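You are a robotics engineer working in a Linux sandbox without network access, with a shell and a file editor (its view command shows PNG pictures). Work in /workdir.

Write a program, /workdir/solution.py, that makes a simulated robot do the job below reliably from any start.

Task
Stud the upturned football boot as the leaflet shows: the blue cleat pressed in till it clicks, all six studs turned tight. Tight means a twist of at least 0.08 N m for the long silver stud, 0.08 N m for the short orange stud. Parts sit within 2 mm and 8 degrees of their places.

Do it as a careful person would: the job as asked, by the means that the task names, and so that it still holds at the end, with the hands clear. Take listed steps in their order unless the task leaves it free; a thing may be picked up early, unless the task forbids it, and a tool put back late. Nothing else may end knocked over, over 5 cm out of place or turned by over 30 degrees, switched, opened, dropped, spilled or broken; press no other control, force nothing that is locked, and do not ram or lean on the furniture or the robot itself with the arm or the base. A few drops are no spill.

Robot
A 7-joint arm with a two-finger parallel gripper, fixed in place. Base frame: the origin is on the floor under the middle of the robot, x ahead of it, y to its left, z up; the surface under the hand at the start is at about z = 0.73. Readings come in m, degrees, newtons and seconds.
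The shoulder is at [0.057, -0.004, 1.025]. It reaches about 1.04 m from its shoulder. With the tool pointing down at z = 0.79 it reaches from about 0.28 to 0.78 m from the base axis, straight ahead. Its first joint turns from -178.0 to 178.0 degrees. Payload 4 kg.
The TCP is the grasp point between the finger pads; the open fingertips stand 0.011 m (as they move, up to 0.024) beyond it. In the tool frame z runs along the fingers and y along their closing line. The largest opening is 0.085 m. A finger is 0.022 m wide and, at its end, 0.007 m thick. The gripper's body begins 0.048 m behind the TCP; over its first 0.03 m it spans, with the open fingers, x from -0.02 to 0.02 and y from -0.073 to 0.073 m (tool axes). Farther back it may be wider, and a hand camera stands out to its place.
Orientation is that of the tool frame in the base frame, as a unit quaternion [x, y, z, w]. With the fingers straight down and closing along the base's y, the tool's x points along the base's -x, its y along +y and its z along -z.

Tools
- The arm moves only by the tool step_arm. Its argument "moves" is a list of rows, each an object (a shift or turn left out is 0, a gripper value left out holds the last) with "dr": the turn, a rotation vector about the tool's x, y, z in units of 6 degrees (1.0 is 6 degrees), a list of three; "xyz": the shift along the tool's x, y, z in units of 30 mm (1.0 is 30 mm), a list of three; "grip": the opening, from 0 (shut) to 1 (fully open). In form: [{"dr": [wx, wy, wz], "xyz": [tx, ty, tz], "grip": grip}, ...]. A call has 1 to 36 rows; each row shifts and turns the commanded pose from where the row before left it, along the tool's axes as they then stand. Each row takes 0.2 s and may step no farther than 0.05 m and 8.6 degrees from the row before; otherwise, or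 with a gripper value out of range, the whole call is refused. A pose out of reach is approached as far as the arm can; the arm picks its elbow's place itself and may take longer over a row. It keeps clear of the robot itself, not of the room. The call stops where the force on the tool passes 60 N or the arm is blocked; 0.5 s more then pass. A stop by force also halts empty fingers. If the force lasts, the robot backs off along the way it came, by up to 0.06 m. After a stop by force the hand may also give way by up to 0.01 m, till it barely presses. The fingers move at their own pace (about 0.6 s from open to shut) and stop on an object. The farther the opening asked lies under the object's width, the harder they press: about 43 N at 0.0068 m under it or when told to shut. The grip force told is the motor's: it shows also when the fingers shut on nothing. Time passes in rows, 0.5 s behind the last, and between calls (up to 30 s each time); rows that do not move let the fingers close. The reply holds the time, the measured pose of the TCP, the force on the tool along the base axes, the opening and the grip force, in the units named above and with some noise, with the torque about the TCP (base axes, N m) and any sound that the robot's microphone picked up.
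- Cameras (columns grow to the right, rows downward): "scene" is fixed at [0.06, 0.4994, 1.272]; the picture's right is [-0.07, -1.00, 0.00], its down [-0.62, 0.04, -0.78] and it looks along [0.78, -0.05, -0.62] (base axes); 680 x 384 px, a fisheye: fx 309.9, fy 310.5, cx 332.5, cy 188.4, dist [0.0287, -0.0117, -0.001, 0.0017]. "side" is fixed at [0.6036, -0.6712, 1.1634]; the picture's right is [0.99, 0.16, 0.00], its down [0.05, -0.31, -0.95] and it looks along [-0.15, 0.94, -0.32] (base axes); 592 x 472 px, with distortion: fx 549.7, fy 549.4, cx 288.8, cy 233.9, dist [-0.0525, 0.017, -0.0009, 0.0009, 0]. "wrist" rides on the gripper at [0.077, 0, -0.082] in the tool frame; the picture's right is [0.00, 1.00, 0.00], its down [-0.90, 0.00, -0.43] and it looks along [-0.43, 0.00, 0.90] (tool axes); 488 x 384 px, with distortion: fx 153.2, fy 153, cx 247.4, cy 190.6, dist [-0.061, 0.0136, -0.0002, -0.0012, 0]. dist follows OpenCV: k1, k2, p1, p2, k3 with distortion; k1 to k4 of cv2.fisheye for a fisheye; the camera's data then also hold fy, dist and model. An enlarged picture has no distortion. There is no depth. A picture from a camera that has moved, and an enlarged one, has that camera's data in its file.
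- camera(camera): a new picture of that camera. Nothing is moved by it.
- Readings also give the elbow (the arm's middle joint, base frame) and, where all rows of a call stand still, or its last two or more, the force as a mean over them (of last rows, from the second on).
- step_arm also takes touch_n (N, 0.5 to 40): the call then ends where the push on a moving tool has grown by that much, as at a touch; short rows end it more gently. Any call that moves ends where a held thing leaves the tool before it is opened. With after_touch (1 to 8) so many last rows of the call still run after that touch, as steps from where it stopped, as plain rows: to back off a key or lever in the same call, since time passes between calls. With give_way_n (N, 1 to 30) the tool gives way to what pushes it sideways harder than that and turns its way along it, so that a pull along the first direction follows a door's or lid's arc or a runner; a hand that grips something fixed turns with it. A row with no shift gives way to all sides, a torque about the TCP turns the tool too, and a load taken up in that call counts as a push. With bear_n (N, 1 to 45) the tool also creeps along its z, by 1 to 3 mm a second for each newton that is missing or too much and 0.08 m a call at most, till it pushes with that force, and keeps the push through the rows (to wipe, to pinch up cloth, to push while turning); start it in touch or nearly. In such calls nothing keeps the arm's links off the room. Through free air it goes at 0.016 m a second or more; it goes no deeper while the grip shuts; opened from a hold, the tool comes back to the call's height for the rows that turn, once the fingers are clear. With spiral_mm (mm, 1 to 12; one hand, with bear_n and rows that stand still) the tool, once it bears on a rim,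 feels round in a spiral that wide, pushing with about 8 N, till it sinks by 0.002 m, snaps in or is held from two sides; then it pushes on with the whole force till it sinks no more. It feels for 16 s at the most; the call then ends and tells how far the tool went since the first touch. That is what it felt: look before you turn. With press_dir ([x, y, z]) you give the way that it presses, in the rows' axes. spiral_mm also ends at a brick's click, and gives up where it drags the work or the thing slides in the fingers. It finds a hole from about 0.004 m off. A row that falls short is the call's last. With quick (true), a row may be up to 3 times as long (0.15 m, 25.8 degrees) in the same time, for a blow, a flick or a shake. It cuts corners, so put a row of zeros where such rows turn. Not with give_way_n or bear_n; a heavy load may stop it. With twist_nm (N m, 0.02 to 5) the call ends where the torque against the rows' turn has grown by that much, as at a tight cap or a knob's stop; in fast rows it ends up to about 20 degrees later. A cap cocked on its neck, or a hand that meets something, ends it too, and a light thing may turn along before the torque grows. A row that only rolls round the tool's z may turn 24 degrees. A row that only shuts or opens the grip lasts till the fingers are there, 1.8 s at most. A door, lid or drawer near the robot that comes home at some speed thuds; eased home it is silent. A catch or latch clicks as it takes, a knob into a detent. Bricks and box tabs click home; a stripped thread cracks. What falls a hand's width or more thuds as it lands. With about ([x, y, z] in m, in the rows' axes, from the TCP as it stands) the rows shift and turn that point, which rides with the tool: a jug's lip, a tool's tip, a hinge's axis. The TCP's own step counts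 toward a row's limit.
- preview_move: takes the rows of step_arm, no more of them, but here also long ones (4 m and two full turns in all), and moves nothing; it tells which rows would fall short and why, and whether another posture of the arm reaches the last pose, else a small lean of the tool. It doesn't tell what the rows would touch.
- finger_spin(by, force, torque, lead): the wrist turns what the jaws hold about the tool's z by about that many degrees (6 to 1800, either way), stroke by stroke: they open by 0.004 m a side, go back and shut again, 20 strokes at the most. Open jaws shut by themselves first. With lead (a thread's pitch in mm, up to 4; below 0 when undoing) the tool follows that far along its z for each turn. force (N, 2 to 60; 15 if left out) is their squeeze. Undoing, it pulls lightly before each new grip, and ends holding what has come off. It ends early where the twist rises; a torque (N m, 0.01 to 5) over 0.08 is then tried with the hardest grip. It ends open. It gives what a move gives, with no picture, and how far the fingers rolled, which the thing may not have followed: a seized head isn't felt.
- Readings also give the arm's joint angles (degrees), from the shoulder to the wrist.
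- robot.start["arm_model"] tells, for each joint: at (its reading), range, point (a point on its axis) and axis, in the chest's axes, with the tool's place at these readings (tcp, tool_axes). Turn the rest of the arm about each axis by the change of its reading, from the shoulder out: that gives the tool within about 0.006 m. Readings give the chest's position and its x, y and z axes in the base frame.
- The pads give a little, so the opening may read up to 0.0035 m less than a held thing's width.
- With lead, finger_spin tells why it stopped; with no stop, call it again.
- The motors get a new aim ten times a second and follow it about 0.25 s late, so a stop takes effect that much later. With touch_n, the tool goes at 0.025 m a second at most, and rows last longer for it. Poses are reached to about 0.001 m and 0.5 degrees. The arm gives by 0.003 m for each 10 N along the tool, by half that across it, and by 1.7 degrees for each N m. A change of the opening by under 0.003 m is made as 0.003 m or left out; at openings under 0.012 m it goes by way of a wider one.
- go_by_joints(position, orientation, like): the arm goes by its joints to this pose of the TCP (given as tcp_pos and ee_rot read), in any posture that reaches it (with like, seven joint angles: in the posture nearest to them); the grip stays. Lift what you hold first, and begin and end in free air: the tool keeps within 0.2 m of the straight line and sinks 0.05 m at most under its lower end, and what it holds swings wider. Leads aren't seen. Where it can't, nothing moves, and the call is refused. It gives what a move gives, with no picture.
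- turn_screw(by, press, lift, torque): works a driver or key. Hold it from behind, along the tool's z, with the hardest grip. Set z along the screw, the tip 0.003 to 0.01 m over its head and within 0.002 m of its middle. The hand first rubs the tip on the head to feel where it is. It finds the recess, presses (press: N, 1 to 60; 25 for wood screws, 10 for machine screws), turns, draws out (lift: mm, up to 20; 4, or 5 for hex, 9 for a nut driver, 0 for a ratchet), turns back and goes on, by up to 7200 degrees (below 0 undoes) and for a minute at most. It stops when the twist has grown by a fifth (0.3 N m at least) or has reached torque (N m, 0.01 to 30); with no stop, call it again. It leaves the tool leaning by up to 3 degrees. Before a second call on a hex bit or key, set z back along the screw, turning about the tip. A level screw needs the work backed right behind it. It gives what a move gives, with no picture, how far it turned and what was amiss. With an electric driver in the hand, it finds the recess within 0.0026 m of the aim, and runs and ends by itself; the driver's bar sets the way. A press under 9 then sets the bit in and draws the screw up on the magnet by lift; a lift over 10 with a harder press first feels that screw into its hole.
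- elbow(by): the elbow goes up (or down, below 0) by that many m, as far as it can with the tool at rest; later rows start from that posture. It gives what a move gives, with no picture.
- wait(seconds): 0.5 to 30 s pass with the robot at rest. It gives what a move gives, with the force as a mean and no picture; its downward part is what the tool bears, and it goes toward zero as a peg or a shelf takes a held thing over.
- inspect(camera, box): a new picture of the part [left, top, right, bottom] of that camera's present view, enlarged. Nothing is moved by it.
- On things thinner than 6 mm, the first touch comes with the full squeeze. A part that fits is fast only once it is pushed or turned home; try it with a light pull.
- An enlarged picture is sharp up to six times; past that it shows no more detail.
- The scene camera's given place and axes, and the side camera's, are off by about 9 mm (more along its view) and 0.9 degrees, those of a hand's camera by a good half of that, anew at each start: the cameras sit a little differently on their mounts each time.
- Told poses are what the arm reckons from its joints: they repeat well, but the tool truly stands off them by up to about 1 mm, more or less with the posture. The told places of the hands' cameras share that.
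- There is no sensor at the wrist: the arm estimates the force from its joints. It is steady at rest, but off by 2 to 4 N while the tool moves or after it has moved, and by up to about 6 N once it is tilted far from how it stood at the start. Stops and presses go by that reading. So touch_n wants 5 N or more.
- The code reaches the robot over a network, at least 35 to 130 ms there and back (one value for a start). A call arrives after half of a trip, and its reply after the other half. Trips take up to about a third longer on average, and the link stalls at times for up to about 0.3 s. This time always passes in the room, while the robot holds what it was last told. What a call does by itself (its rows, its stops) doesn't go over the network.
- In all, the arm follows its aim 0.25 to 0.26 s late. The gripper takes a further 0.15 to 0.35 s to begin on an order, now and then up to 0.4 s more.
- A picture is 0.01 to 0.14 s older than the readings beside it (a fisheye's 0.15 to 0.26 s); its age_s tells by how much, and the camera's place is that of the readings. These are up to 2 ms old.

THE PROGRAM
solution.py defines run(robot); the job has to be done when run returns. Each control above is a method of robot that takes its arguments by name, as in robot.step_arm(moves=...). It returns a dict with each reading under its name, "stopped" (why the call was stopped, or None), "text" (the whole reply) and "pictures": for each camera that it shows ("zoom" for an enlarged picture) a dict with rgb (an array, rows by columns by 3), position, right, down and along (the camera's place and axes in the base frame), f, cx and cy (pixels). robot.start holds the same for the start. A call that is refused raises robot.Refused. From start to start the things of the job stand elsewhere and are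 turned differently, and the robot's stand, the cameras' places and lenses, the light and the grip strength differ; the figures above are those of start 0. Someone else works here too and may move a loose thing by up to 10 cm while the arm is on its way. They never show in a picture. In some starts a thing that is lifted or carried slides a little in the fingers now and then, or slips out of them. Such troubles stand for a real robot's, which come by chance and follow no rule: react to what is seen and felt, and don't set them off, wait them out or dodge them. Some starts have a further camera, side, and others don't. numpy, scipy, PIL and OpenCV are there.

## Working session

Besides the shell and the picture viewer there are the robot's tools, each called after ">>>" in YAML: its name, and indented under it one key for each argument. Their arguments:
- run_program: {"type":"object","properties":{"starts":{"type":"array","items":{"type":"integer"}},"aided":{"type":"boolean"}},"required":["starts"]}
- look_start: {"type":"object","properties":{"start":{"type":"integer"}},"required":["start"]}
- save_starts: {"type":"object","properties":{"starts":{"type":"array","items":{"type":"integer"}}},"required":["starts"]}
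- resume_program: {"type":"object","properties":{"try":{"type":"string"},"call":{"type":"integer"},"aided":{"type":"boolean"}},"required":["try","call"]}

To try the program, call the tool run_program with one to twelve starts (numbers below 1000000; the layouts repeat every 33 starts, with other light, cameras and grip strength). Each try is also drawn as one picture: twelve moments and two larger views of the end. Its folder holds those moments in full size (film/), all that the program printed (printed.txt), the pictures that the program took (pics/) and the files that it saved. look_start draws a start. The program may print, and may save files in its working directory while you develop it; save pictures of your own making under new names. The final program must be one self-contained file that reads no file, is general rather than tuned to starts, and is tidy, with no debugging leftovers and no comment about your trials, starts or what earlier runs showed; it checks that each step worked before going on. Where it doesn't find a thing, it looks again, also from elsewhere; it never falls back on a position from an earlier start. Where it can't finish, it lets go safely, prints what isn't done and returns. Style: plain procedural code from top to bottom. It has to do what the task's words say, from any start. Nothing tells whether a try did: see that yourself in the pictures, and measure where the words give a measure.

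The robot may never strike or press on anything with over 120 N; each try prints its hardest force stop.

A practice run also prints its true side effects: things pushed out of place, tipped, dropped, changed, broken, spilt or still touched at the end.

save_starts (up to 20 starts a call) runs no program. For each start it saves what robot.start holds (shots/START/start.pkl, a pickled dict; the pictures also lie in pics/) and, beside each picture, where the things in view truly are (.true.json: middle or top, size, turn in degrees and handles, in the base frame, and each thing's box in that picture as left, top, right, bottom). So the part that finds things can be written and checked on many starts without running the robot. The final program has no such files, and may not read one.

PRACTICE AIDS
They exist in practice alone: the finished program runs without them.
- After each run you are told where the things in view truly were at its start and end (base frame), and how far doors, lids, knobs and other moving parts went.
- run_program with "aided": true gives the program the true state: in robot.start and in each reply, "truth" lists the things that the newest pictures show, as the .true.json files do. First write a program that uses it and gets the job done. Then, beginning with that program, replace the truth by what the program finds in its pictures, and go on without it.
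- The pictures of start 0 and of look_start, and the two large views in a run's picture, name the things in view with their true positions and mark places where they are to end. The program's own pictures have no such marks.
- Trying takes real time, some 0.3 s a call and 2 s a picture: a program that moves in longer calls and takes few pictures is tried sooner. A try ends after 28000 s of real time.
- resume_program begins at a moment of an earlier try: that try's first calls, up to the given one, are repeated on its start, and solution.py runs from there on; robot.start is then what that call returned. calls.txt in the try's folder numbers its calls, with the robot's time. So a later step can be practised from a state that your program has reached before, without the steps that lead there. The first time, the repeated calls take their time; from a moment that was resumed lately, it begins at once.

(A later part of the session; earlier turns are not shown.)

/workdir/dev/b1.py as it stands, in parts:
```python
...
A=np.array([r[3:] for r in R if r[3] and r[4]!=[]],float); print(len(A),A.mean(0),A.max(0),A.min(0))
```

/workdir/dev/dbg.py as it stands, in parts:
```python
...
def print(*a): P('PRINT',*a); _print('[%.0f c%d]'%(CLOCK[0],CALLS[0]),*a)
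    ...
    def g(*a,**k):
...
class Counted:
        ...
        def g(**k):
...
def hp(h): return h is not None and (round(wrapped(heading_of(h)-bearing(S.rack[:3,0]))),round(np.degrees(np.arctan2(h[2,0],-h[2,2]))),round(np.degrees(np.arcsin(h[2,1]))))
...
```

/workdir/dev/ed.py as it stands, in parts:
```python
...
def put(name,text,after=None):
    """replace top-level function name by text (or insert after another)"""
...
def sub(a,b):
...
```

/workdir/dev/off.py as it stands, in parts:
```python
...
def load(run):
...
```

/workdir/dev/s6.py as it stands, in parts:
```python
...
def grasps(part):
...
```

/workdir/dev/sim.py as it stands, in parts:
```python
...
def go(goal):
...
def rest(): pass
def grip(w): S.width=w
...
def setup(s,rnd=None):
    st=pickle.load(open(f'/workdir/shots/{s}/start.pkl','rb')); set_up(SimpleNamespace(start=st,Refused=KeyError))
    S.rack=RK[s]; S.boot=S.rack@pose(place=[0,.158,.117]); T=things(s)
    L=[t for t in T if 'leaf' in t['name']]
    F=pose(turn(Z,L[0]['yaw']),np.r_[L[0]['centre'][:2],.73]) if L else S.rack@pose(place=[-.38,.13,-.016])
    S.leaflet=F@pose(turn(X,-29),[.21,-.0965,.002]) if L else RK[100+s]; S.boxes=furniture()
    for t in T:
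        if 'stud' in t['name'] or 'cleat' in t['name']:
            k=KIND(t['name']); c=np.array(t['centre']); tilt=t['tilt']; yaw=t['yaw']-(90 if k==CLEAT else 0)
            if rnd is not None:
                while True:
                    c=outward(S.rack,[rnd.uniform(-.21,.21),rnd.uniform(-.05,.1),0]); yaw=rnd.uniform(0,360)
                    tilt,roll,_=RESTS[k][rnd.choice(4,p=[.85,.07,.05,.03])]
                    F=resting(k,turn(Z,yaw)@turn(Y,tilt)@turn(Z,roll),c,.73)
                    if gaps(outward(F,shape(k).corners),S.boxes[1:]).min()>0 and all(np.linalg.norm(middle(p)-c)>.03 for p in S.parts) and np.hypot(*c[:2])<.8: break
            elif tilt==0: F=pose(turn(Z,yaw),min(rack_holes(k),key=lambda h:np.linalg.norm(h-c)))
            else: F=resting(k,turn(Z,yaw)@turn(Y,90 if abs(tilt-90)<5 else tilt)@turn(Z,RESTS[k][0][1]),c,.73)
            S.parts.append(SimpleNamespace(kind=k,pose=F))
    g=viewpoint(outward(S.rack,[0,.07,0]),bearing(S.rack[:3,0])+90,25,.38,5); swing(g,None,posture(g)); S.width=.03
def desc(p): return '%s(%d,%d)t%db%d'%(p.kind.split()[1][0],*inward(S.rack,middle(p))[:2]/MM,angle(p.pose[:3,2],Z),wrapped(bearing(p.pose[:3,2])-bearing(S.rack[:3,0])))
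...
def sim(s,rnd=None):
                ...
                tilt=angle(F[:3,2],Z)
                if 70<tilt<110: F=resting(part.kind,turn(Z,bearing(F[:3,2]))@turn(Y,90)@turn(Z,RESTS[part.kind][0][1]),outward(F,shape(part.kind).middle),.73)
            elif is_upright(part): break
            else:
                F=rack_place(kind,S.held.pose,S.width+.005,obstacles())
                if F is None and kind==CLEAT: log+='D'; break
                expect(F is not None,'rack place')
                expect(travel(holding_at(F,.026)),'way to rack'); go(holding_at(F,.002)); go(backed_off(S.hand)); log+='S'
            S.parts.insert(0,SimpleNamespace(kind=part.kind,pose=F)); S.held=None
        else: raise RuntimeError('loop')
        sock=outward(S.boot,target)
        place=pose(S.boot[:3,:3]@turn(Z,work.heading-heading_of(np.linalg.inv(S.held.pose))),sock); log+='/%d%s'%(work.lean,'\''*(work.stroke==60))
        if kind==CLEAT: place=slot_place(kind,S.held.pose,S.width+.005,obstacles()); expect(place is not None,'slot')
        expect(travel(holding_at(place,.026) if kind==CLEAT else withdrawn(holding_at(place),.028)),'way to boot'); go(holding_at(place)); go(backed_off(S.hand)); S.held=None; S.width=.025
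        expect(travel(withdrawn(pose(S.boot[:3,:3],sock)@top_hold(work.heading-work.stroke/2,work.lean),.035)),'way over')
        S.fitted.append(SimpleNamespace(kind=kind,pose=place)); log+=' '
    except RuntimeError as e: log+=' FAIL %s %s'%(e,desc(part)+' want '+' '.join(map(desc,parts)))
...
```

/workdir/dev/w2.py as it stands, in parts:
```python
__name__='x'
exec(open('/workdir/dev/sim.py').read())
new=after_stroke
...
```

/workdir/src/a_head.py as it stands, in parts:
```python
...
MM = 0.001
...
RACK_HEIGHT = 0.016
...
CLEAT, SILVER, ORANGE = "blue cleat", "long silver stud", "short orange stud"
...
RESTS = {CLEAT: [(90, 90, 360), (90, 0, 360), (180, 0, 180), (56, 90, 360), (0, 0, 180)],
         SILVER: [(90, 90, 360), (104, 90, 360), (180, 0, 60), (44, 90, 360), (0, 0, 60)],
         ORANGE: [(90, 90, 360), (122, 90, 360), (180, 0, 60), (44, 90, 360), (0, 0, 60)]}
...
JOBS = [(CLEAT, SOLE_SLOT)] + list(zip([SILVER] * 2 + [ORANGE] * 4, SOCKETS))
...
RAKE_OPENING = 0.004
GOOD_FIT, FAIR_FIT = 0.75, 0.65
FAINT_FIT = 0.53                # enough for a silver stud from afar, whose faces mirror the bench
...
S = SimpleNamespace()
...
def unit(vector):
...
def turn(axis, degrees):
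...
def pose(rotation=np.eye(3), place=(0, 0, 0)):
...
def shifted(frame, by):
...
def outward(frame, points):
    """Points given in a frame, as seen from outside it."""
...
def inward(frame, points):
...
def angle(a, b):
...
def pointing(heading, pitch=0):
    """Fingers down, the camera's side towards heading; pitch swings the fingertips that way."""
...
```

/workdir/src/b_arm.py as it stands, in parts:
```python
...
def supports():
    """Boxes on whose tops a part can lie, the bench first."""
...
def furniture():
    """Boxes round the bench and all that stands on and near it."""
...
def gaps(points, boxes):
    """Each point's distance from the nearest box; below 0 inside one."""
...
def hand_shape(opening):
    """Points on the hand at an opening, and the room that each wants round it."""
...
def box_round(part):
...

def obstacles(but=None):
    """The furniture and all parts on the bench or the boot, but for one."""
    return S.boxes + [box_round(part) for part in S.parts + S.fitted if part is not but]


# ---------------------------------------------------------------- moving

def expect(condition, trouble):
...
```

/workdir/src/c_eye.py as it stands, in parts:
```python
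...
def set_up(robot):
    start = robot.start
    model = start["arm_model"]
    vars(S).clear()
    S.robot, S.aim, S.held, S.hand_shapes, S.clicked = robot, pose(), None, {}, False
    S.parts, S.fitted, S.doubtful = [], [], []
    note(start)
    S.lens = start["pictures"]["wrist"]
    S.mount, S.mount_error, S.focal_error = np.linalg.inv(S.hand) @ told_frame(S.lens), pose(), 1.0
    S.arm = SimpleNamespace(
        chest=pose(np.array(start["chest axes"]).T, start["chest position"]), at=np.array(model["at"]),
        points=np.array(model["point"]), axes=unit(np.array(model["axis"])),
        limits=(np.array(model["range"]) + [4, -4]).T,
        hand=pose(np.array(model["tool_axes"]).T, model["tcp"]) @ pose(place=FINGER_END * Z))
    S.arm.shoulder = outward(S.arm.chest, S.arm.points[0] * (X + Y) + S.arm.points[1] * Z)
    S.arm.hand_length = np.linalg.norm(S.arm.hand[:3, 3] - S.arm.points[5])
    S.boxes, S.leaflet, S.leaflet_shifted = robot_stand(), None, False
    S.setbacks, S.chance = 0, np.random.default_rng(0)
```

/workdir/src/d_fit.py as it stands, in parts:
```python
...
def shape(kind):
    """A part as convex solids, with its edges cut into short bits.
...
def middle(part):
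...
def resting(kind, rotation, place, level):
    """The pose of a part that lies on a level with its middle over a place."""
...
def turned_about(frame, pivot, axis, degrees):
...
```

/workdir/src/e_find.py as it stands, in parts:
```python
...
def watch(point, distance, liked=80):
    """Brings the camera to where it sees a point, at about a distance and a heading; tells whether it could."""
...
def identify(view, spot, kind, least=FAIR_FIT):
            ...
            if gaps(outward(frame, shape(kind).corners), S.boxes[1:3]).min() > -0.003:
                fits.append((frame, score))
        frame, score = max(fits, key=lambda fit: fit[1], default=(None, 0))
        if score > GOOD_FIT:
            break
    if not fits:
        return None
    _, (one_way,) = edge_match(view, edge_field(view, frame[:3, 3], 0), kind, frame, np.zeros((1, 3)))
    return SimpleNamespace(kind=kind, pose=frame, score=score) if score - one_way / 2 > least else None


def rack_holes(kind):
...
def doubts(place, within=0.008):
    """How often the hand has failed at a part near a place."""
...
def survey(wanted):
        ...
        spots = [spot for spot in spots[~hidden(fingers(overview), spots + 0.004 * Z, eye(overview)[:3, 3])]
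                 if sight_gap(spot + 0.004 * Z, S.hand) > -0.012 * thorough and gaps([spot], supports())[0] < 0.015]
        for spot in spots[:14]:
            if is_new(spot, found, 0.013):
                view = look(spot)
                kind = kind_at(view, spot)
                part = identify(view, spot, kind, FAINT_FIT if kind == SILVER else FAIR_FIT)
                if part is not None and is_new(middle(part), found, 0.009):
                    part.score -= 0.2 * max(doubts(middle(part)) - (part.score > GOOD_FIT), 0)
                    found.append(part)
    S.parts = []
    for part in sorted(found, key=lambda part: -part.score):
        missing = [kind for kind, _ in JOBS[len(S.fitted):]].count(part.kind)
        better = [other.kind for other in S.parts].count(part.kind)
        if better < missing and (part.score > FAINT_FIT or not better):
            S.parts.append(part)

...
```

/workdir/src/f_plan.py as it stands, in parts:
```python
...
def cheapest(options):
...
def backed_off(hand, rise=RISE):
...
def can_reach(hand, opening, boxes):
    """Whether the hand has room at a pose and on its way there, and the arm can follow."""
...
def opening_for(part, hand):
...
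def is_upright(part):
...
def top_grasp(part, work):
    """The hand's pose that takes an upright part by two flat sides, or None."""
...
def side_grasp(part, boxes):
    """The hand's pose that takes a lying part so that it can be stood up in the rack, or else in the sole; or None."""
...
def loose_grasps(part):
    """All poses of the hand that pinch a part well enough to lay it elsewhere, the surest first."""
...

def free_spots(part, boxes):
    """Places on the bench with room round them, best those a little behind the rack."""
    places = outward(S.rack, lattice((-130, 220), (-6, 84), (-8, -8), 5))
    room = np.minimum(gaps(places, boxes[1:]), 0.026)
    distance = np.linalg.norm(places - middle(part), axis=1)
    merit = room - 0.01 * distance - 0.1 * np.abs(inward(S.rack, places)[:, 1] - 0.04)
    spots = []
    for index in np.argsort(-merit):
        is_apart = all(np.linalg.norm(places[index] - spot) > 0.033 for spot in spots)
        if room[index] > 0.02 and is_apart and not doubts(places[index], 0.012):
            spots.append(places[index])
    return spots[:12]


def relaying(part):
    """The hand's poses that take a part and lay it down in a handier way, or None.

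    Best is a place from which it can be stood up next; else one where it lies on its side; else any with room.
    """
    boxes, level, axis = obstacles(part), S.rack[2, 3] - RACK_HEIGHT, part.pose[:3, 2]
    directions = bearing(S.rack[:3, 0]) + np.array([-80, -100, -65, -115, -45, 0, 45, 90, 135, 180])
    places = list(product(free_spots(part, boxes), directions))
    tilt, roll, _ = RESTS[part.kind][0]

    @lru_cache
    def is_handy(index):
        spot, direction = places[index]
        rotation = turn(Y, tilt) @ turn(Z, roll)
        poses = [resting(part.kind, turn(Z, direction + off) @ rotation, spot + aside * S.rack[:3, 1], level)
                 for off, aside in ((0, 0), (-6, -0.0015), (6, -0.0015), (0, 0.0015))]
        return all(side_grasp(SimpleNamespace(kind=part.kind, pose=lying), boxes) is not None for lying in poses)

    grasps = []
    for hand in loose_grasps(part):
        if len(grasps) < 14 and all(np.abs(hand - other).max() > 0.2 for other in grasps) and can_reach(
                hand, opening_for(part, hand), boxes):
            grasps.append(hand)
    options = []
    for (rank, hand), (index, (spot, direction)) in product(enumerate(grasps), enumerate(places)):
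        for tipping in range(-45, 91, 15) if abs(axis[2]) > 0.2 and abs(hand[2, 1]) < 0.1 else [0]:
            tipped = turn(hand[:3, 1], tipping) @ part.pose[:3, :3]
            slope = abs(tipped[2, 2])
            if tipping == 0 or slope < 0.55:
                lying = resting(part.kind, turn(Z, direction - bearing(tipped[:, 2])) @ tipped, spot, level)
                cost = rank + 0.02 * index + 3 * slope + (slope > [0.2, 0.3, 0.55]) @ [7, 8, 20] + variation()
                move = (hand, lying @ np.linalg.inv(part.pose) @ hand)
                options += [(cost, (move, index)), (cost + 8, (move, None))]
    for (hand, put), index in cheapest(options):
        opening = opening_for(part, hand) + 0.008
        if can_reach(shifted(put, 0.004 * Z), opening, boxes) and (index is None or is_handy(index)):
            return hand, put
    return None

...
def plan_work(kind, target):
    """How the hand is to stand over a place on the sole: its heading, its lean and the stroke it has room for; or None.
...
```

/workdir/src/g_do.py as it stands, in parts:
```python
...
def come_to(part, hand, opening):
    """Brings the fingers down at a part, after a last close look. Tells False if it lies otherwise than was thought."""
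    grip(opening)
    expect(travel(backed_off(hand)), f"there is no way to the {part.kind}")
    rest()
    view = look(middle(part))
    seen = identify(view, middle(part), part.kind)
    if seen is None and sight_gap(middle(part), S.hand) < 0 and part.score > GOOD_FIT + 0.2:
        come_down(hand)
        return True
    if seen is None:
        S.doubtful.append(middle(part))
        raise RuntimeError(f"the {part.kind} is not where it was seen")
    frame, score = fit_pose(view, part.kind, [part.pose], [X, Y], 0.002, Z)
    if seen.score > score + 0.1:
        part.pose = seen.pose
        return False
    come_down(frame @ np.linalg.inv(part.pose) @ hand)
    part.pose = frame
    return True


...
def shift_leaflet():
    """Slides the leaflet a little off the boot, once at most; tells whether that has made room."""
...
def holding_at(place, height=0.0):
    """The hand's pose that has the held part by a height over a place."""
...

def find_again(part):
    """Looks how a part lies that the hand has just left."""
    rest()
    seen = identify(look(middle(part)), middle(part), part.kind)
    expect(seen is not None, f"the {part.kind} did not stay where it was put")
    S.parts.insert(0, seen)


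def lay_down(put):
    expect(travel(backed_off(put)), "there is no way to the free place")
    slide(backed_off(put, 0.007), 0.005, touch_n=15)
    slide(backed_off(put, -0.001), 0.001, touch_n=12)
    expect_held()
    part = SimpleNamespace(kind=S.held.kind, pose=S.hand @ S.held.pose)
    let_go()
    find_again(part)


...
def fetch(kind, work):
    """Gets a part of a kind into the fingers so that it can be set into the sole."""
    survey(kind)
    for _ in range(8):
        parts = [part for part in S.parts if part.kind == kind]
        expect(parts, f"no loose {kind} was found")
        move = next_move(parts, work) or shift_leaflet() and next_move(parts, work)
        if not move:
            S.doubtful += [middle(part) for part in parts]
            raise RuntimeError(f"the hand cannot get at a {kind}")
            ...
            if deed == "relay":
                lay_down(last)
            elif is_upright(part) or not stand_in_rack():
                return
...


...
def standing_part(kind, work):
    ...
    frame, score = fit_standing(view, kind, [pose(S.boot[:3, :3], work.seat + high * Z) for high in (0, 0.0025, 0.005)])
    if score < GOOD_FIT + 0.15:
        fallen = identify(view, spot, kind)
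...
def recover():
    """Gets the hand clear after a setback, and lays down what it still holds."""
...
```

View /workdir/v/a.png

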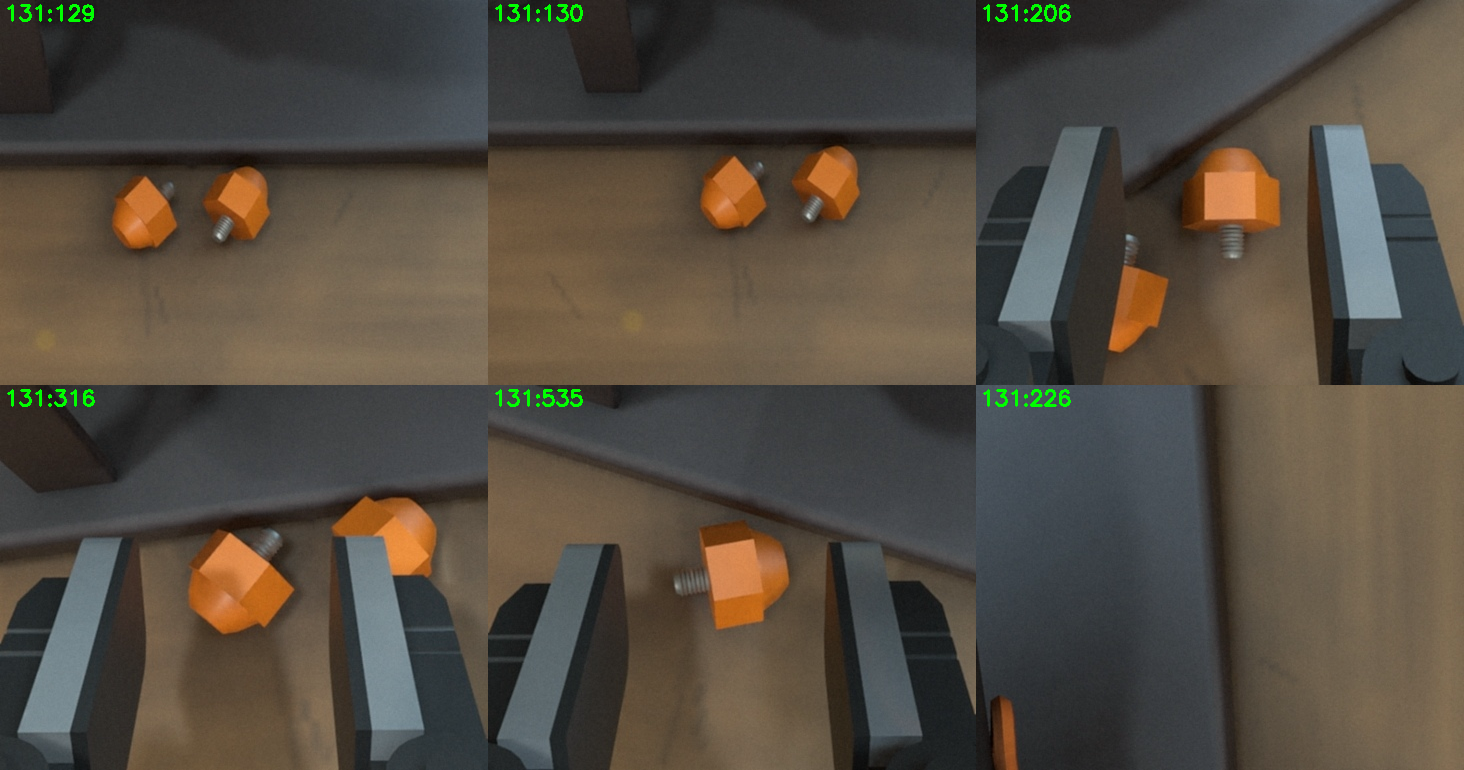

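```bash
cd /workdir && rm -rf /tmp/src_051 && cp -r src /tmp/src_051 && python3 - <<'E'
exec(open('/workdir/dev/ed.py').read())
put('slope','''
def slope(kind, frame):
    """The sine of the angle by which a part is off lying on its side; for the cleat, on its broad side."""
    return np.hypot(frame[2, 2], frame[2, 0] * (kind == CLEAT))
''',after='free_spots')
sub("boxes, level, axis = obstacles(part), S.rack[2, 3] - RACK_HEIGHT, part.pose[:3, 2]","boxes, level = obstacles(part), S.rack[2, 3] - RACK_HEIGHT")
sub("if abs(axis[2]) > 0.2 and abs(hand[2, 1]) < 0.1 else [0]","if slope(part.kind, part.pose) > 0.2 and abs(hand[2, 1]) < 0.1 else [0]")
sub('''            slope = abs(tipped[2, 2])
            if tipping == 0 or slope < 0.55:''','''            aslant = slope(part.kind, tipped)
            if tipping == 0 or aslant < 0.55:''')
sub("3 * slope + (slope > [0.2, 0.3, 0.55])","3 * aslant + (aslant > [0.2, 0.3, 0.55])")
E
cat > dev/sim2.py <<'E'
# real fetch loop against a simple world; usage: sim2.py "range(..)"
__name__='x'
exec(open('/workdir/dev/sim.py').read())
import copy
W=SimpleNamespace()
def noisy(p,mm):
    F=turned_about(shifted(p.pose,np.r_[W.rnd.normal(0,mm*MM,2),0]),middle(p),Z,W.rnd.normal(0,1))
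    return SimpleNamespace(kind=p.kind,pose=F,score=1.2)
def level_at(c): return max(f[2,3]+h[2] for f,h,_ in supports()[:3] if (np.abs(inward(f,c)[:2])<h[:2]).all())
def settled(k,F):
    c=outward(F,shape(k).middle)
    if angle(F[:3,2],Z)<10 and np.linalg.norm(rack_holes(k)-F[:3,3],axis=1).min()<.004: return F
    ups=[(turn(Y,t)@turn(Z,r+s))[2] for t,r,_ in RESTS[k][:4] for s in range(0,360,180 if k==CLEAT else 60)]
    up=max(ups,key=lambda u:u@F[2,:3]); w=F[:3,:3]@up
    return resting(k,turn(unit(np.cross(w,Z)),angle(w,Z))@F[:3,:3],c,level_at(c))
def survey(kind):
    grip(.025); watch(outward(S.rack,[0,.03,0]),.27); S.parts=[noisy(p,.6) for p in W.parts]
def look(p,t=6): return None
def nearest(c): return min(W.parts,key=lambda p:np.linalg.norm(middle(p)-c))
def identify(v,c,k,*a): return noisy(nearest(c),.3)
def fit_pose(v,k,g,*a): return noisy(nearest(outward(g[0],shape(k).middle)),.3).pose,1.3
def pick(part):
    t=nearest(middle(part)); W.parts=[p for p in W.parts if p is not t]; S.parts=[o for o in S.parts if o is not part]
    S.held=SimpleNamespace(kind=part.kind,pose=np.linalg.inv(S.hand)@part.pose); S.width-=.007; go(backed_off(S.aim))
def measure_held(): pass
def feel_in(place): go(holding_at(place,.001))
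def let_go():
    W.parts.append(SimpleNamespace(kind=S.held.kind,pose=settled(S.held.kind,S.hand@S.held.pose))); S.held=None; S.width+=.009; go(backed_off(S.hand))
_rake=rake
def rake(part,a,b):
    t=nearest(middle(part)); _rake(part,a,b); t.pose=settled(t.kind,shifted(t.pose,(b-a)[:3,3]/1.1))
_nm=next_move
def next_move(*a):
    r=_nm(*a); W.log+=' NONE' if r is None else ' '+r[0][:2]+':'+desc(r[1])+('e' if r[1].kind==CLEAT and abs(r[1].pose[2,0])>.9 else '')+'~'*(getattr(S,'brush',0)>0)
    return r
def disturb(p,drop):
    rnd=W.rnd; c0=inward(S.rack,middle(p))
    while True:
        c=c0+(rnd.random()*([.06,.03,0]-c0)+rnd.rayleigh(.04)*turn(Z,rnd.uniform(0,360))@X if drop else rnd.uniform(.02,.1)*turn(Z,rnd.uniform(0,360))@X)
        if c[1]<-.055: continue
        c=outward(S.rack,c); tilt,roll,_=RESTS[p.kind][rnd.choice(4,p=[.55,.2,.15,.1] if drop else [.85,.1,.03,.02])]
        try: F=resting(p.kind,turn(Z,rnd.uniform(0,360))@turn(Y,tilt)@turn(Z,roll),c,level_at(c) if drop else .73)
        except ValueError: continue
        if gaps(outward(F,shape(p.kind).corners),S.boxes[1:]+[box_round(o) for o in W.parts if o is not p]).min()>-1e-5: p.pose=F; return
def make(a):
    s=a%33; setup(s); W.rnd=rnd=np.random.default_rng(a); W.parts=list(rnd.permutation(S.parts))
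    S.rack=S.rack@pose(place=np.r_[rnd.normal(0,.0004,2),0]); S.boxes=furniture()
    j=[0,0,2,6][rnd.integers(4)]
    for kind,target in JOBS[:j]:
        i=[p.kind for p in W.parts].index(kind); W.parts.pop(i); S.fitted.append(SimpleNamespace(kind=kind,pose=S.boot@pose(place=target)))
    kind,target=JOBS[j]; own=[p for p in W.parts if p.kind==kind]
    if not own: return None
    mode=rnd.choice(3,p=[.5,.3,.2] if j<6 else [.6,.4,0])
    disturb(own[0] if mode<2 else [p for p in W.parts if p.kind!=kind][0],mode==0)
    W.log='%d L%d m%d'%(a,s,mode); seat=outward(S.boot,target); S.parts=list(W.parts)
    return kind,plan_work(kind,seat) or shift_leaflet() and plan_work(kind,seat)
def job(a,tries=4):
    t0=time.time(); m=make(a)
    if m is None: return '%d skip'%a
    for S.setbacks in range(tries):
        try:
            if S.setbacks: recover()
            fetch(*m); break
        except RuntimeError as e: W.log+=' [%s]'%e
    else: W.log+=' FAIL'
    return W.log+' SHIFTED'*S.leaflet_shifted+' %.0fs'%(time.time()-t0)
if len(sys.argv)>1:
    cv2.setNumThreads(1)
    for a in eval(sys.argv[1]):
        try: print(job(a),flush=True)
        except Exception as e: print(a,'CRASH',repr(e),flush=True)
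E
(OMP_NUM_THREADS=1 timeout 560 python3 dev/sim2.py "range(0,200,2)" > /tmp/sa.txt 2>&1 & OMP_NUM_THREADS=1 timeout 560 python3 dev/sim2.py "range(1,200,2)" > /tmp/sb.txt 2>&1; wait); cut -c1-330 /tmp/sa.txt /tmp/sb.txt
```

```text
0 L0 m1 ta:s(-107,-51)t90b45 ta:s(46,0)t0b-94 3s
2 L2 m0 re:o(26,-32)t122b144 ta:o(180,39)t90b47 ta:o(45,0)t0b-105 9s
4 L4 m2 ta:c(-76,-46)t90b-160 ta:c(137,0)t0b51 5s
6 L6 m0 re:o(27,13)t180b48 re:o(214,39)t122b74 ta:o(215,39)t89b45 ta:o(46,0)t0b90 21s
8 L8 m0 re:c(-84,16)t90b135 ta:c(180,38)t90b0 ta:c(137,0)t0b-134 12s
10 L10 m1 re:c(-146,62)t90b145 ta:c(150,43)t90b-81 ta:c(138,0)t0b45 11s
12 L12 m1 re:c(123,50)t90b45e ta:c(219,39)t90b135 ta:c(137,0)t0b-84 13s
14 L14 m1 re:c(14,-36)t90b-116e re:c(189,38)t90b-99e ta:c(220,53)t89b-83 ta:c(137,0)t0b45 19s
16 L16 m2 ta:s(-26,-30)t104b-81 ta:s(46,0)t0b0 3s
18 L18 m1 re:c(-76,51)t90b158 ta:c(-74,43)t90b-80 ta:c(137,0)t0b21 9s
20 L20 m1 ra:s(-149,107)t90b-144 re:s(-133,49)t90b-145 ta:s(-129,43)t90b-79 ta:s(46,0)t0b176 12s
22 L22 m2 ta:c(-210,-6)t90b128 ta:c(137,0)t0b-136 3s
24 L24 m2 re:s(-219,-13)t90b-117 ta:s(180,39)t90b-80 ta:s(45,0)t0b-155 10s
26 L26 m1 re:s(-106,-39)t90b-133 ta:s(139,43)t90b-101 ta:s(46,0)t0b177 9s
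28 L28 m1 ta:o(-309,24)t90b-152 ta:o(46,0)t0b-145 4s
30 L30 m0 ta:s(4,45)t90b-83 ta:s(46,0)t0b-12 4s
32 L32 m2 re:c(-155,46)t90b-32 ta:c(145,43)t90b44 9s
34 L1 m2 ta:s(-230,-36)t90b-65 ta:s(46,0)t0b163 3s
36 L3 m1 re:c(42,77)t90b141 ta:c(214,33)t90b135 ta:c(138,0)t0b-7 10s
38 L5 m2 re:s(133,-25)t90b21 ta:s(180,38)t90b-63 ta:s(45,0)t0b-33 7s
40 L7 m0 ta:c(157,13)t90b83 ta:c(137,0)t0b-15 5s
42 L9 m1 re:s(36,35)t90b-14 ta:s(220,39)t90b-80 ta:s(45,0)t0b98 14s
44 L11 m1 re:c(-96,51)t90b109 ta:c(-129,58)t90b179 ta:c(137,0)t0b-53 9s
46 L13 m1 re:o(-126,86)t90b162 ta:o(179,38)t90b90 ta:o(45,0)t0b-65 12s
48 L15 m0 re:o(32,80)t90b75 ta:o(179,38)t90b-100 ta:o(45,0)t0b78 13s
50 L17 m1 re:c(-26,82)t90b38 ta:c(220,39)t90b-46 ta:c(137,0)t0b4 10s
52 L19 m0 re:c(207,133)t180b-98 re:c(210,38)t180b-78 re:c(209,39)t180b-79 re:c(210,38)t180b-79 re:c(210,39)t180b-79 re:c(209,39)t180b-80 re:c(209,38)t180b-80 re:c(210,39)t180b-79 [no blue cleat could be stood up] re:c(209,38)t180b-80 re:c(210,39)t180b-79 re:c(210,39)t180b-77 re:c(210,38)t180b-80 re:c(210,39)t180b-79 re:c(209,38)
54 L21 m1 re:s(213,27)t104b-143 ta:s(180,38)t89b0 ta:s(46,0)t0b141 12s
56 L23 m1 ta:s(-230,-29)t90b57 ta:s(45,0)t0b-105 3s
58 L25 m0 re:c(253,-20)t90b140 ta:c(219,39)t90b-79 ta:c(138,0)t0b164 5s
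60 L27 m1 re:o(-123,67)t90b37 ta:o(180,38)t90b-113 ta:o(45,0)t0b133 9s
62 L29 m1 re:c(-127,81)t90b88 ta:c(185,39)t90b0 ta:c(137,0)t0b126 10s
64 L31 m1 re:c(32,60)t90b-116 ta:c(180,38)t90b1 ta:c(138,0)t0b74 14s
66 L0 m0 ta:s(87,-17)t90b93 ta:s(46,0)t0b-167 4s
68 L2 m0 NONE NONE [the hand cannot get at a long silver stud] NONE [the hand cannot get at a long silver stud] NONE [the hand cannot get at a long silver stud] NONE [the hand cannot get at a long silver stud] FAIL SHIFTED 35s
70 L4 m0 re:s(124,35)t90b107 ta:s(124,44)t90b-114 ta:s(46,0)t0b78 9s
72 L6 m1 ta:s(180,38)t90b-39 ta:s(45,0)t0b-156 5s
74 L8 m0 ta:s(-63,-2)t44b-30 ta:s(46,0)t0b28 3s
76 L10 m1 re:s(-136,68)t90b111 ta:s(114,44)t90b-116 ta:s(45,0)t0b80 8s
78 L12 m0 re:o(-124,-14)t180b136 re:o(180,39)t121b46 ta:o(179,39)t90b45 ta:o(46,0)t0b137 20s
80 L14 m1 re:s(65,-37)t90b-124 ta:s(135,44)t90b-100 ta:s(45,0)t0b-149 10s
82 L16 m0 re:s(2,31)t104b-118 ta:s(139,44)t90b42 ta:s(46,0)t0b-179 9s
84 L18 m1 NONE NONE [the hand cannot get at a short orange stud] NONE [the hand cannot get at a short orange stud] NONE [the hand cannot get at a short orange stud] NONE [the hand cannot get at a short orange stud] FAIL SHIFTED 30s
1 L1 m1 ta:c(225,28)t90b162 ta:c(137,0)t0b-99 7s
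3 L3 m1 re:c(5,57)t90b-159 ta:c(219,39)t90b-80 ta:c(138,0)t0b-9 10s
5 L5 m0 ta:s(0,-8)t44b7 ta:s(46,0)t0b-119 4s
7 L7 m1 re:o(-131,54)t90b145 ta:o(150,43)t90b-99 ta:o(45,0)t0b67 10s
9 L9 m1 re:o(-248,23)t90b69 ta:o(180,38)t90b-97 ta:o(46,0)t0b-153 10s
11 L11 m0 re:c(-17,82)t90b-75 ta:c(-15,44)t90b-78 ta:c(137,0)t0b48 6s
13 L13 m1 ta:c(129,51)t56b147 ta:c(137,0)t0b-123 4s
15 L15 m1 re:o(-59,76)t180b-34 [IK slide] re:o(-59,75)t180b-35 re:o(184,38)t121b-2 ta:o(185,39)t90b45 ta:o(46,0)t0b-179 29s
17 L17 m0 ta:c(86,45)t90b-96 ta:c(137,0)t0b-27 7s
19 L19 m1 ra:c(145,207)t90b64e re:c(153,232)t90b65e re:c(205,38)t90b-43e ta:c(205,38)t89b-43 ta:c(137,0)t0b104 32s
21 L21 m0 ta:s(235,-33)t90b-7 ta:s(46,0)t0b-21 5s
23 L23 m0 re:c(167,85)t90b-122 ta:c(180,39)t90b-116 ta:c(138,0)t0b-75 11s
25 L25 m2 ta:c(188,19)t90b20 ta:c(138,0)t0b59 4s
27 L27 m0 re:s(25,37)t180b-83 re:s(215,39)t104b-1 ta:s(214,38)t89b-64 ta:s(45,0)t0b-121 13s
29 L29 m0 re:o(113,47)t180b-92 re:o(219,40)t122b102 ta:o(220,39)t90b43 ta:o(46,0)t0b44 16s
31 L31 m0 re:c(3,56)t90b148 ta:c(180,38)t90b-46 ta:c(138,0)t0b43 9s
33 L0 m0 NONE [IK slide] NONE [the hand cannot get at a short orange stud] NONE [the hand cannot get at a short orange stud] NONE [the hand cannot get at a short orange stud] FAIL SHIFTED 19s
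35 L2 m0 re:o(142,-32)t180b148 re:o(195,9)t122b76 ta:o(195,39)t90b-45 ta:o(45,0)t0b17 16s
37 L4 m2 re:s(170,39)t90b168 ta:s(180,38)t90b-80 ta:s(45,0)t0b-159 6s
39 L6 m0 re:c(19,76)t90b-112 ta:c(19,43)t90b-101 ta:c(138,0)t0b-7 9s
41 L8 m1 re:c(-164,55)t90b-59 ta:c(179,39)t90b-43 ta:c(137,0)t0b77 9s
43 L10 m0 re:s(-23,-14)t180b144 re:s(60,73)t104b76 ta:s(165,43)t89b91 ta:s(45,0)t0b167 22s
45 L12 m1 ta:c(124,76)t90b-62 ta:c(138,0)t0b56 6s
47 L14 m0 re:c(74,52)t180b-30 re:c(219,53)t180b-91 re:c(220,39)t180b-77 re:c(220,39)t90b44 ta:c(219,39)t90b-80 ta:c(138,0)t0b89 34s
49 L16 m1 re:s(-28,49)t90b-136 ta:s(179,38)t90b-79 ta:s(46,0)t0b-179 9s
51 L18 m1 re:c(-65,44)t90b-29e ta:c(-64,44)t90b179 ta:c(137,0)t0b-85 15s
53 L20 m1 re:o(94,89)t90b150 ta:o(180,39)t90b89 ta:o(46,0)t0b-154 14s
55 L22 m1 re:o(-93,37)t90b-177 re:c(-124,35)t90b166 ta:c(179,38)t90b-99 ta:c(138,0)t0b-95 13s
57 L24 m1 NONE NONE [the hand cannot get at a blue cleat] NONE [the hand cannot get at a blue cleat] ra:c(67,92)t90b-140 re:c(127,92)t90b-140 ta:c(179,39)t90b-114 ta:c(137,0)t0b30 SHIFTED 24s
59 L26 m1 ta:o(-210,-15)t90b-61 ta:o(46,0)t0b-67 3s
61 L28 m2 re:s(33,-35)t90b-128 ta:s(35,44)t90b-80 ta:s(45,0)t0b-65 8s
63 L30 m0 re:c(-101,46)t90b109 ta:c(149,43)t90b-98 ta:c(137,0)t0b58 11s
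65 L32 m0 ta:c(-110,48)t90b-172 1s
67 L1 m0 ta:s(115,-4)t104b165 ta:s(45,0)t0b140 3s
69 L3 m0 re:o(113,32)t44b-19 ta:o(180,39)t90b-48 ta:o(46,0)t0b-130 12s
71 L5 m1 re:c(34,45)t90b157 ta:c(179,38)t90b-115 ta:c(138,0)t0b69 11s
73 L7 m0 re:c(136,61)t90b-151 ta:c(134,44)t90b-98 ta:c(138,0)t0b-8 8s
75 L9 m2 ta:c(204,165)t90b18 ta:c(137,0)t0b-63 8s
77 L11 m2 re:c(-4,63)t90b87 ta:c(180,38)t90b-98 ta:c(138,0)t0b63 9s
79 L13 m0 ta:o(134,-32)t90b-92 ta:o(45,0)t0b179 3s
81 L15 m0 ta:c(42,-14)t56b-56 ta:c(138,0)t0b29 2s
83 L17 m2 ta:c(-59,50)t90b-74 ta:c(138,0)t0b-6 5s
85 L19 m1 ta:o(-87,74)t90b-85 ta:o(46,0)t0b-99 3s
87 L21 m1 re:c(33,84)t90b3 ta:c(145,59)t89b-46 ta:c(137,0)t0b-13 9s
89 L23 m1 re:c(163,129)t90b-137 ta:c(179,38)t90b-43 ta:c(137,0)t0b69 11s
91 L25 m0 ta:c(32,8)t90b-12 ta:c(137,0)t0b102 3s
93 L27 m0 ta:s(23,15)t44b-124 ta:s(45,0)t0b82 3s
95 L29 m1 re:c(-82,70)t90b18 ta:c(185,39)t90b-63 ta:c(137,0)t0b-72 11s
97 L31 m0 ta:s(-63,46)t44b105 ta:s(46,0)t0b-136 2s
99 L0 m1 re:s(-164,67)t90b-174 ta:s(-129,43)t90b-79 ta:s(45,0)t0b138 9s
101 L2 m0 ta:c(79,-12)t90b-99e ta:c(137,0)t0b-178 4s
103 L4 m0 ta:o(-109,59)t90b-49 ta:o(45,0)t0b81 4s
105 L6 m1 ta:c(-53,61)t90b-31 ta:c(138,0)t0b18 5s
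```

```bash
cd /workdir && cat > dev/q1.py <<'E'
import sys; A=sys.argv[1:]; sys.argv=sys.argv[:1]
exec(open('/workdir/dev/sim2.py').read())
for a in eval(A[0]):
    kind,work=make(a); print(a,W.log,[desc(p) for p in W.parts if p.kind==kind],[desc(p) for p in W.parts if p.kind!=kind], inward(S.rack,S.leaflet[:3,3])/MM,'shoulder',(inward(S.rack,S.arm.shoulder)/MM).round())
make(52); part=SimpleNamespace(kind=CLEAT,pose=resting(CLEAT,turn(Z,30)@turn(Y,180),outward(S.rack,[.21,.039,0]),.73)); S.parts=[p for p in W.parts if p.kind!=CLEAT]+[part]
boxes=obstacles(part); grasps=[]
for hand in loose_grasps(part):
    if len(grasps) < 14 and all(np.abs(hand - other).max() > 0.2 for other in grasps) and can_reach(hand, opening_for(part, hand), boxes): grasps.append(hand)
print([(hp(h),round(opening_for(part,h)/MM)) for h in grasps])
E
python3 dev/q1.py "[68,84,33,57,15]"
```

```text
68 68 L2 m0 ['s(8,121)t90b0'] ['o(45,0)t0b90', 'o(115,65)t90b35', 'o(-66,90)t90b146', 'o(67,39)t90b98'] [-187.42  -44.11  -14.  ] shoulder [-323. -426.  279.]
84 84 L18 m1 ['o(-158,139)t90b122'] [] [-179.42   78.48  -14.  ] shoulder [-334. -441.  279.]
33 33 L0 m0 ['o(31,148)t90b85'] [] [-187.35   65.38  -14.  ] shoulder [-331. -292.  279.]
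57 57 L24 m1 ['c(67,92)t90b-141'] ['s(-219,-12)t90b-118', 's(-3,-42)t90b-73', 'o(-141,53)t90b-55', 'o(-156,88)t90b-131', 'o(91,0)t0b45', 'o(-103,82)t90b-45'] [-170.15   36.47  -14.  ] shoulder [-386. -392.  279.]
15 15 L15 m1 ['o(-60,75)t180b-33'] [] [-183.75   -9.82  -14.  ] shoulder [-284. -344.  279.]
[((120, 0, 0), 19), ((30, 0, 0), 27), ((-150, 0, 0), 27), ((-170, 0, 0), 28), ((-130, 0, 0), 28), ((50, 0, 0), 28), ((10, 0, 0), 28), ((30, 16, 0), 27), ((-150, 16, 0), 27), ((120, 16, 0), 19), ((-150, -16, 0), 27), ((30, -16, 0), 27), ((50, 16, 0), 28), ((-170, 16, 0), 28)]
```

```bash
cd /workdir && python3 - <<'E'
exec(open('/workdir/dev/ed.py').read())
put('varied','''
def varied(part, hands, count):
    """The first few of the hand's poses at a part that differ clearly from each other and can be reached."""
    boxes, chosen = obstacles(part), []
    for hand in hands:
        if len(chosen) < count and all(np.abs(hand - other).max() > 0.2 for other in chosen) and can_reach(
                hand, opening_for(part, hand), boxes):
            chosen.append(hand)
    return chosen
''',after='slope')
sub('''    grasps = []
    for hand in loose_grasps(part):
        if len(grasps) < 14 and all(np.abs(hand - other).max() > 0.2 for other in grasps) and can_reach(
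                hand, opening_for(part, hand), boxes):
            grasps.append(hand)
    options = []
''','''    hands, options = loose_grasps(part), []
    toppling = [hand for hand in hands if abs(hand[2, 1]) < 0.1 and slope(part.kind, part.pose) > 0.9
                and slope(part.kind, pointing(0, 45) @ hand[:3, :3].T @ part.pose[:3, :3]) < 0.27]
    grasps = varied(part, toppling, 4) + varied(part, hands, 14)
''')
put('box_round','''
def box_round(part, less=0):
    return pose(part.pose[:3, :3], middle(part)), np.ptp(shape(part.kind).corners, axis=0) / 2 - less, 0.002
''')
put('obstacles','''
def obstacles(but=None):
    """The furniture and all parts on the bench or the boot, but for one."""
    loose = [box_round(part, S.brushing) for part in S.parts if part is not but]
    return S.boxes + loose + [box_round(part) for part in S.fitted]
''')
sub("S.setbacks, S.chance = 0, np.random.default_rng(0)","S.setbacks, S.brushing, S.chance = 0, 0, np.random.default_rng(0)")
sub("return SimpleNamespace(kind=kind, pose=frame, score=score) if","return SimpleNamespace(kind=kind, pose=frame, score=score, moves=0) if")
sub("part.score -= 0.2 * max(doubts(middle(part)) - (part.score > GOOD_FIT), 0)","part.score -= 0.2 * max(doubts(middle(part)) - (part.score > GOOD_FIT), 0) * (part.score < SURE_FIT)")
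sub("GOOD_FIT, FAIR_FIT = 0.75, 0.65","SURE_FIT, GOOD_FIT, FAIR_FIT = 0.92, 0.75, 0.65")
sub("part.score > GOOD_FIT + 0.2","part.score > SURE_FIT")
sub("if score < GOOD_FIT + 0.15:","if score < SURE_FIT:")
put('next_move','''
def best_move(parts, work):
    """What to do next to get one of some parts: a deed, its part, and the hand's first and last pose; or None.

    A part that the hand has failed at is laid elsewhere first, and after further failures pushed there.
    Where that is barred or brings no gain, the other parts near it are cleared away.
    """
    def taking(part):
        hand = top_grasp(part, work) if is_upright(part) else side_grasp(part, obstacles(part))
        return None if hand is None else (hand, None)

    plans, options = [("take", taking), ("relay", relaying), ("rake", raking)], []
    for part, rank in product(parts, range(len(plans))):
        failures = doubts(middle(part))
        order = (rank - failures) % len(plans) + part.moves * (rank > 0) - 0.5 * is_upright(part)
        options.append(((failures, order), (*plans[rank], part)))
    last_turn = max(failures for (failures, _), _ in options)
    for other, rank in product(S.parts, (1, 2)):
        is_near = any(np.linalg.norm(middle(other) - middle(part)) < 0.08 + 0.03 * part.moves for part in parts)
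        if is_near and other.kind != parts[0].kind and not other.moves:
            options.append(((last_turn, 3.2 + rank / 4), (*plans[rank], other)))
    for deed, plan, part in cheapest(options):
        poses = plan(part)
        if poses is not None:
            return (deed, part, *poses)
    return None


def next_move(parts, work):
    """The best move, or None; if need be, one in which the fingers brush other loose parts."""
    for S.brushing in (0, 0.002, 0.004):
        move = best_move(parts, work)
        if move is not None or len(S.parts) == 1:
            break
    S.brushing = 0
    return move
''')
put('find_again','''
def find_again(part):
    """Looks how a part lies that the hand has just left."""
    rest()
    seen = identify(look(middle(part)), middle(part), part.kind)
    expect(seen is not None, f"the {part.kind} did not stay where it was put")
    S.parts.insert(0, seen)
    return seen
''')
sub('''    let_go()
    find_again(part)


def touch_down''','''    let_go()
    return find_again(part)


def touch_down''')
sub("def lay_down(put):\n",'def lay_down(put):\n    """Lays the held part down with the hand at a pose; gives the part as it then lies."""\n')
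sub("                lay_down(last)\n","                lay_down(last).moves = part.moves + 1\n")
sub("    survey(kind)\n    for _ in range(8):","    survey(kind)\n    for _ in range(10):")
E
sed -i 's/score=1.2)/score=1.2,moves=0)/' dev/sim2.py; sed -i 's/SimpleNamespace(kind=k,pose=F)/SimpleNamespace(kind=k,pose=F,moves=0)/; s/SimpleNamespace(kind=part.kind,pose=F)/SimpleNamespace(kind=part.kind,pose=F,moves=0)/' dev/sim.py
cat > dev/q2.py <<'E'
import sys; A=sys.argv[1:]; sys.argv=sys.argv[:1]
exec(open('/workdir/dev/sim2.py').read())
def from_run(run,name,call,seed=0):
    L=pickle.load(open(f'/workdir/runs/{run}/log.pkl','rb')); setup(0); st,a=L['snaps'][(name,max(c for n,c in L['snaps'] if n==name and c<=call))]
    vars(S).update(st); W.rnd=np.random.default_rng(seed); W.parts=list(S.parts); W.log=run; kind,t=JOBS[len(S.fitted)]
    return kind,plan_work(kind,outward(S.boot,t))
make=lambda a:from_run(*a)
for a in eval(A[0]): print(job(a),flush=True)
E
export OMP_NUM_THREADS=1; (python3 dev/q2.py "[('051_start131','shift_leaflet',458,s) for s in range(3)]+[('051_start134','come_to',c,1) for c in (99,117,135)]" > /tmp/sa.txt 2>&1 & timeout 400 python3 dev/sim2.py "[52,47,6,78,15,27,14,57,19]" > /tmp/sb.txt 2>&1; wait); cut -c1-400 /tmp/sa.txt /tmp/sb.txt
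```

```text
051_start131 ra:o(29,89)t90b56 re:o(86,73)t90b55 ta:o(179,38)t90b-115 ta:o(46,0)t0b-27 53s
051_start131 ra:o(28,88)t90b56 re:o(87,73)t90b56 ta:o(180,39)t90b-44 ta:o(46,0)t0b-90 53s
051_start131 ra:o(29,89)t90b55 re:o(87,73)t90b56 ta:o(180,39)t90b-44 ta:o(46,0)t0b-12 53s
051_start134 re:c(213,63)t180b-153 ta:c(199,9)t90b90 ta:c(138,0)t0b91 19s
051_start134 re:c(200,7)t90b90e ta:c(200,38)t90b-79 ta:c(138,0)t0b-104 13s
051_start134 re:c(199,38)t90b-78e ta:c(199,38)t90b90 ta:c(138,0)t0b-90 13s
52 L19 m0 re:c(207,133)t180b-98 re:c(210,38)t180b-78 re:c(210,39)t180b-86 re:s(171,16)t90b145 re:o(75,29)t90b117 re:c(210,38)t180b-112 re:c(220,39)t180b-147 re:s(33,-43)t90b42 re:c(220,39)t180b-120 re:c(220,39)t180b-112 [no blue cleat could be stood up] re:c(220,40)t180b-93 re:c(220,38)t180b-103 re:c(220,39)t180b-126 re:s(190,9)t90b-79 re:o(174,58)t90b-81 re:c(220,38)t180b-110 re:c(204,9)t90b89 ta
47 L14 m0 re:c(74,52)t180b-30 re:c(219,53)t180b-91 re:c(220,39)t180b-5 re:s(100,-38)t90b-4 re:o(200,-44)t90b-86 re:o(176,1)t90b-160 re:c(220,39)t90b44 ta:c(220,38)t90b-78 ta:c(137,0)t0b85 48s
6 L6 m0 re:o(27,13)t180b48 re:o(179,38)t121b-99 ta:o(214,39)t90b135 ta:o(46,0)t0b-5 19s
78 L12 m0 re:o(-124,-14)t180b136 re:o(180,39)t121b46 ta:o(214,39)t89b135 ta:o(46,0)t0b-154 18s
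15 L15 m1 re:o(-59,76)t180b-34 re:o(185,38)t121b-81 ta:o(185,39)t89b-2 ta:o(46,0)t0b101 19s
27 L27 m0 re:s(25,37)t180b-83 ta:s(179,38)t104b-116 ta:s(45,0)t0b147 12s
14 L14 m1 re:c(14,-36)t90b-116e re:c(189,38)t90b-99e ta:c(220,53)t89b-83 ta:c(137,0)t0b45 21s
57 L24 m1 NONE NONE [the hand cannot get at a blue cleat] ra:c(68,92)t90b-140 re:c(127,92)t90b-140 ta:c(179,39)t90b-114 ta:c(138,0)t0b98 SHIFTED 44s
19 L19 m1 ra:c(145,207)t90b64e re:c(153,232)t90b65e re:c(205,38)t90b-43e ta:c(205,38)t89b-43 ta:c(137,0)t0b104 32s
```

```bash
cd /workdir && python3 - <<'E'
exec(open('/workdir/dev/ed.py').read())
put('topples','''
def topples(part, hand):
    """Whether a grasp of a part that stands on an end lets the slanted fingers lay it on its side."""
    if abs(hand[2, 1]) > 0.1 or slope(part.kind, part.pose) < 0.9:
        return False
    put = pose(pointing(0, 50))
    lying = put @ np.linalg.inv(hand) @ part.pose
    underside, finger_end = (outward(frame, points)[:, 2].min()
                             for frame, points in ((lying, shape(part.kind).corners), (put, hand_shape(0.02)[0])))
    return slope(part.kind, lying) < 0.35 and underside < finger_end + 0.002
''',after='slope')
sub('''    toppling = [hand for hand in hands if abs(hand[2, 1]) < 0.1 and slope(part.kind, part.pose) > 0.9
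                and slope(part.kind, pointing(0, 45) @ hand[:3, :3].T @ part.pose[:3, :3]) < 0.27]
    grasps = varied(part, toppling, 4) + varied(part, hands, 14)
''','''    grasps = varied(part, [hand for hand in hands if topples(part, hand)], 4) + varied(part, hands, 14)
''')
E
export OMP_NUM_THREADS=1; (timeout 400 python3 dev/sim2.py "[27,14,29,35,43,12,51]" > /tmp/sa.txt 2>&1 & timeout 400 python3 dev/sim2.py "[52,47,6,78,15,19]" > /tmp/sb.txt 2>&1; wait); cut -c1-400 /tmp/sa.txt /tmp/sb.txt
```

```text
27 L27 m0 re:s(25,37)t180b-83 ta:s(180,39)t104b51 ta:s(45,0)t0b-82 12s
14 L14 m1 re:c(14,-36)t90b-116e re:c(189,38)t90b-99e ta:c(220,53)t89b-83 ta:c(137,0)t0b45 20s
29 L29 m0 re:o(113,47)t180b-92 ta:o(219,40)t89b90 ta:o(45,0)t0b42 14s
35 L2 m0 re:o(142,-32)t180b148 ta:o(215,39)t90b88 ta:o(46,0)t0b95 12s
43 L10 m0 re:s(-23,-14)t180b144 re:s(-24,43)t104b80 ta:s(150,43)t89b-98 ta:s(45,0)t0b-1 18s
12 L12 m1 re:c(123,50)t90b45e ta:c(219,39)t90b134 ta:c(137,0)t0b34 13s
51 L18 m1 re:c(-65,44)t90b-29e ta:c(-64,44)t90b-179 ta:c(137,0)t0b140 16s
52 L19 m0 re:c(207,133)t180b-98 re:c(210,38)t180b-78 re:c(209,39)t180b-79 re:s(171,16)t90b145 re:o(75,29)t90b117 re:c(210,38)t180b-79 re:c(219,38)t180b-115 re:s(33,-43)t90b42 re:c(220,39)t180b-114 re:c(220,39)t180b-113 [no blue cleat could be stood up] re:c(220,39)t180b-112 re:c(220,38)t180b-115 re:c(220,39)t180b-114 re:s(190,9)t90b-79 re:o(174,58)t90b-81 re:c(219,38)t180b-114 re:c(204,9)t90b89 ta
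47 L14 m0 re:c(74,52)t180b-30 re:c(219,53)t180b-91 re:c(220,39)t180b-77 re:s(100,-38)t90b-4 re:o(200,-44)t90b-86 re:o(176,1)t90b-160 re:c(220,39)t90b44 ta:c(220,38)t90b-78 ta:c(137,0)t0b81 46s
6 L6 m0 re:o(27,13)t180b48 ta:o(214,39)t90b90 ta:o(46,0)t0b-67 12s
78 L12 m0 re:o(-124,-14)t180b136 ta:o(215,39)t90b91 ta:o(45,0)t0b30 11s
15 L15 m1 re:o(-59,76)t180b-34 ta:o(185,39)t90b43 ta:o(45,0)t0b42 12s
19 L19 m1 ra:c(145,207)t90b64e re:c(153,232)t90b65e re:c(205,38)t90b-43e ta:c(205,38)t90b136 ta:c(137,0)t0b-178 30s
```

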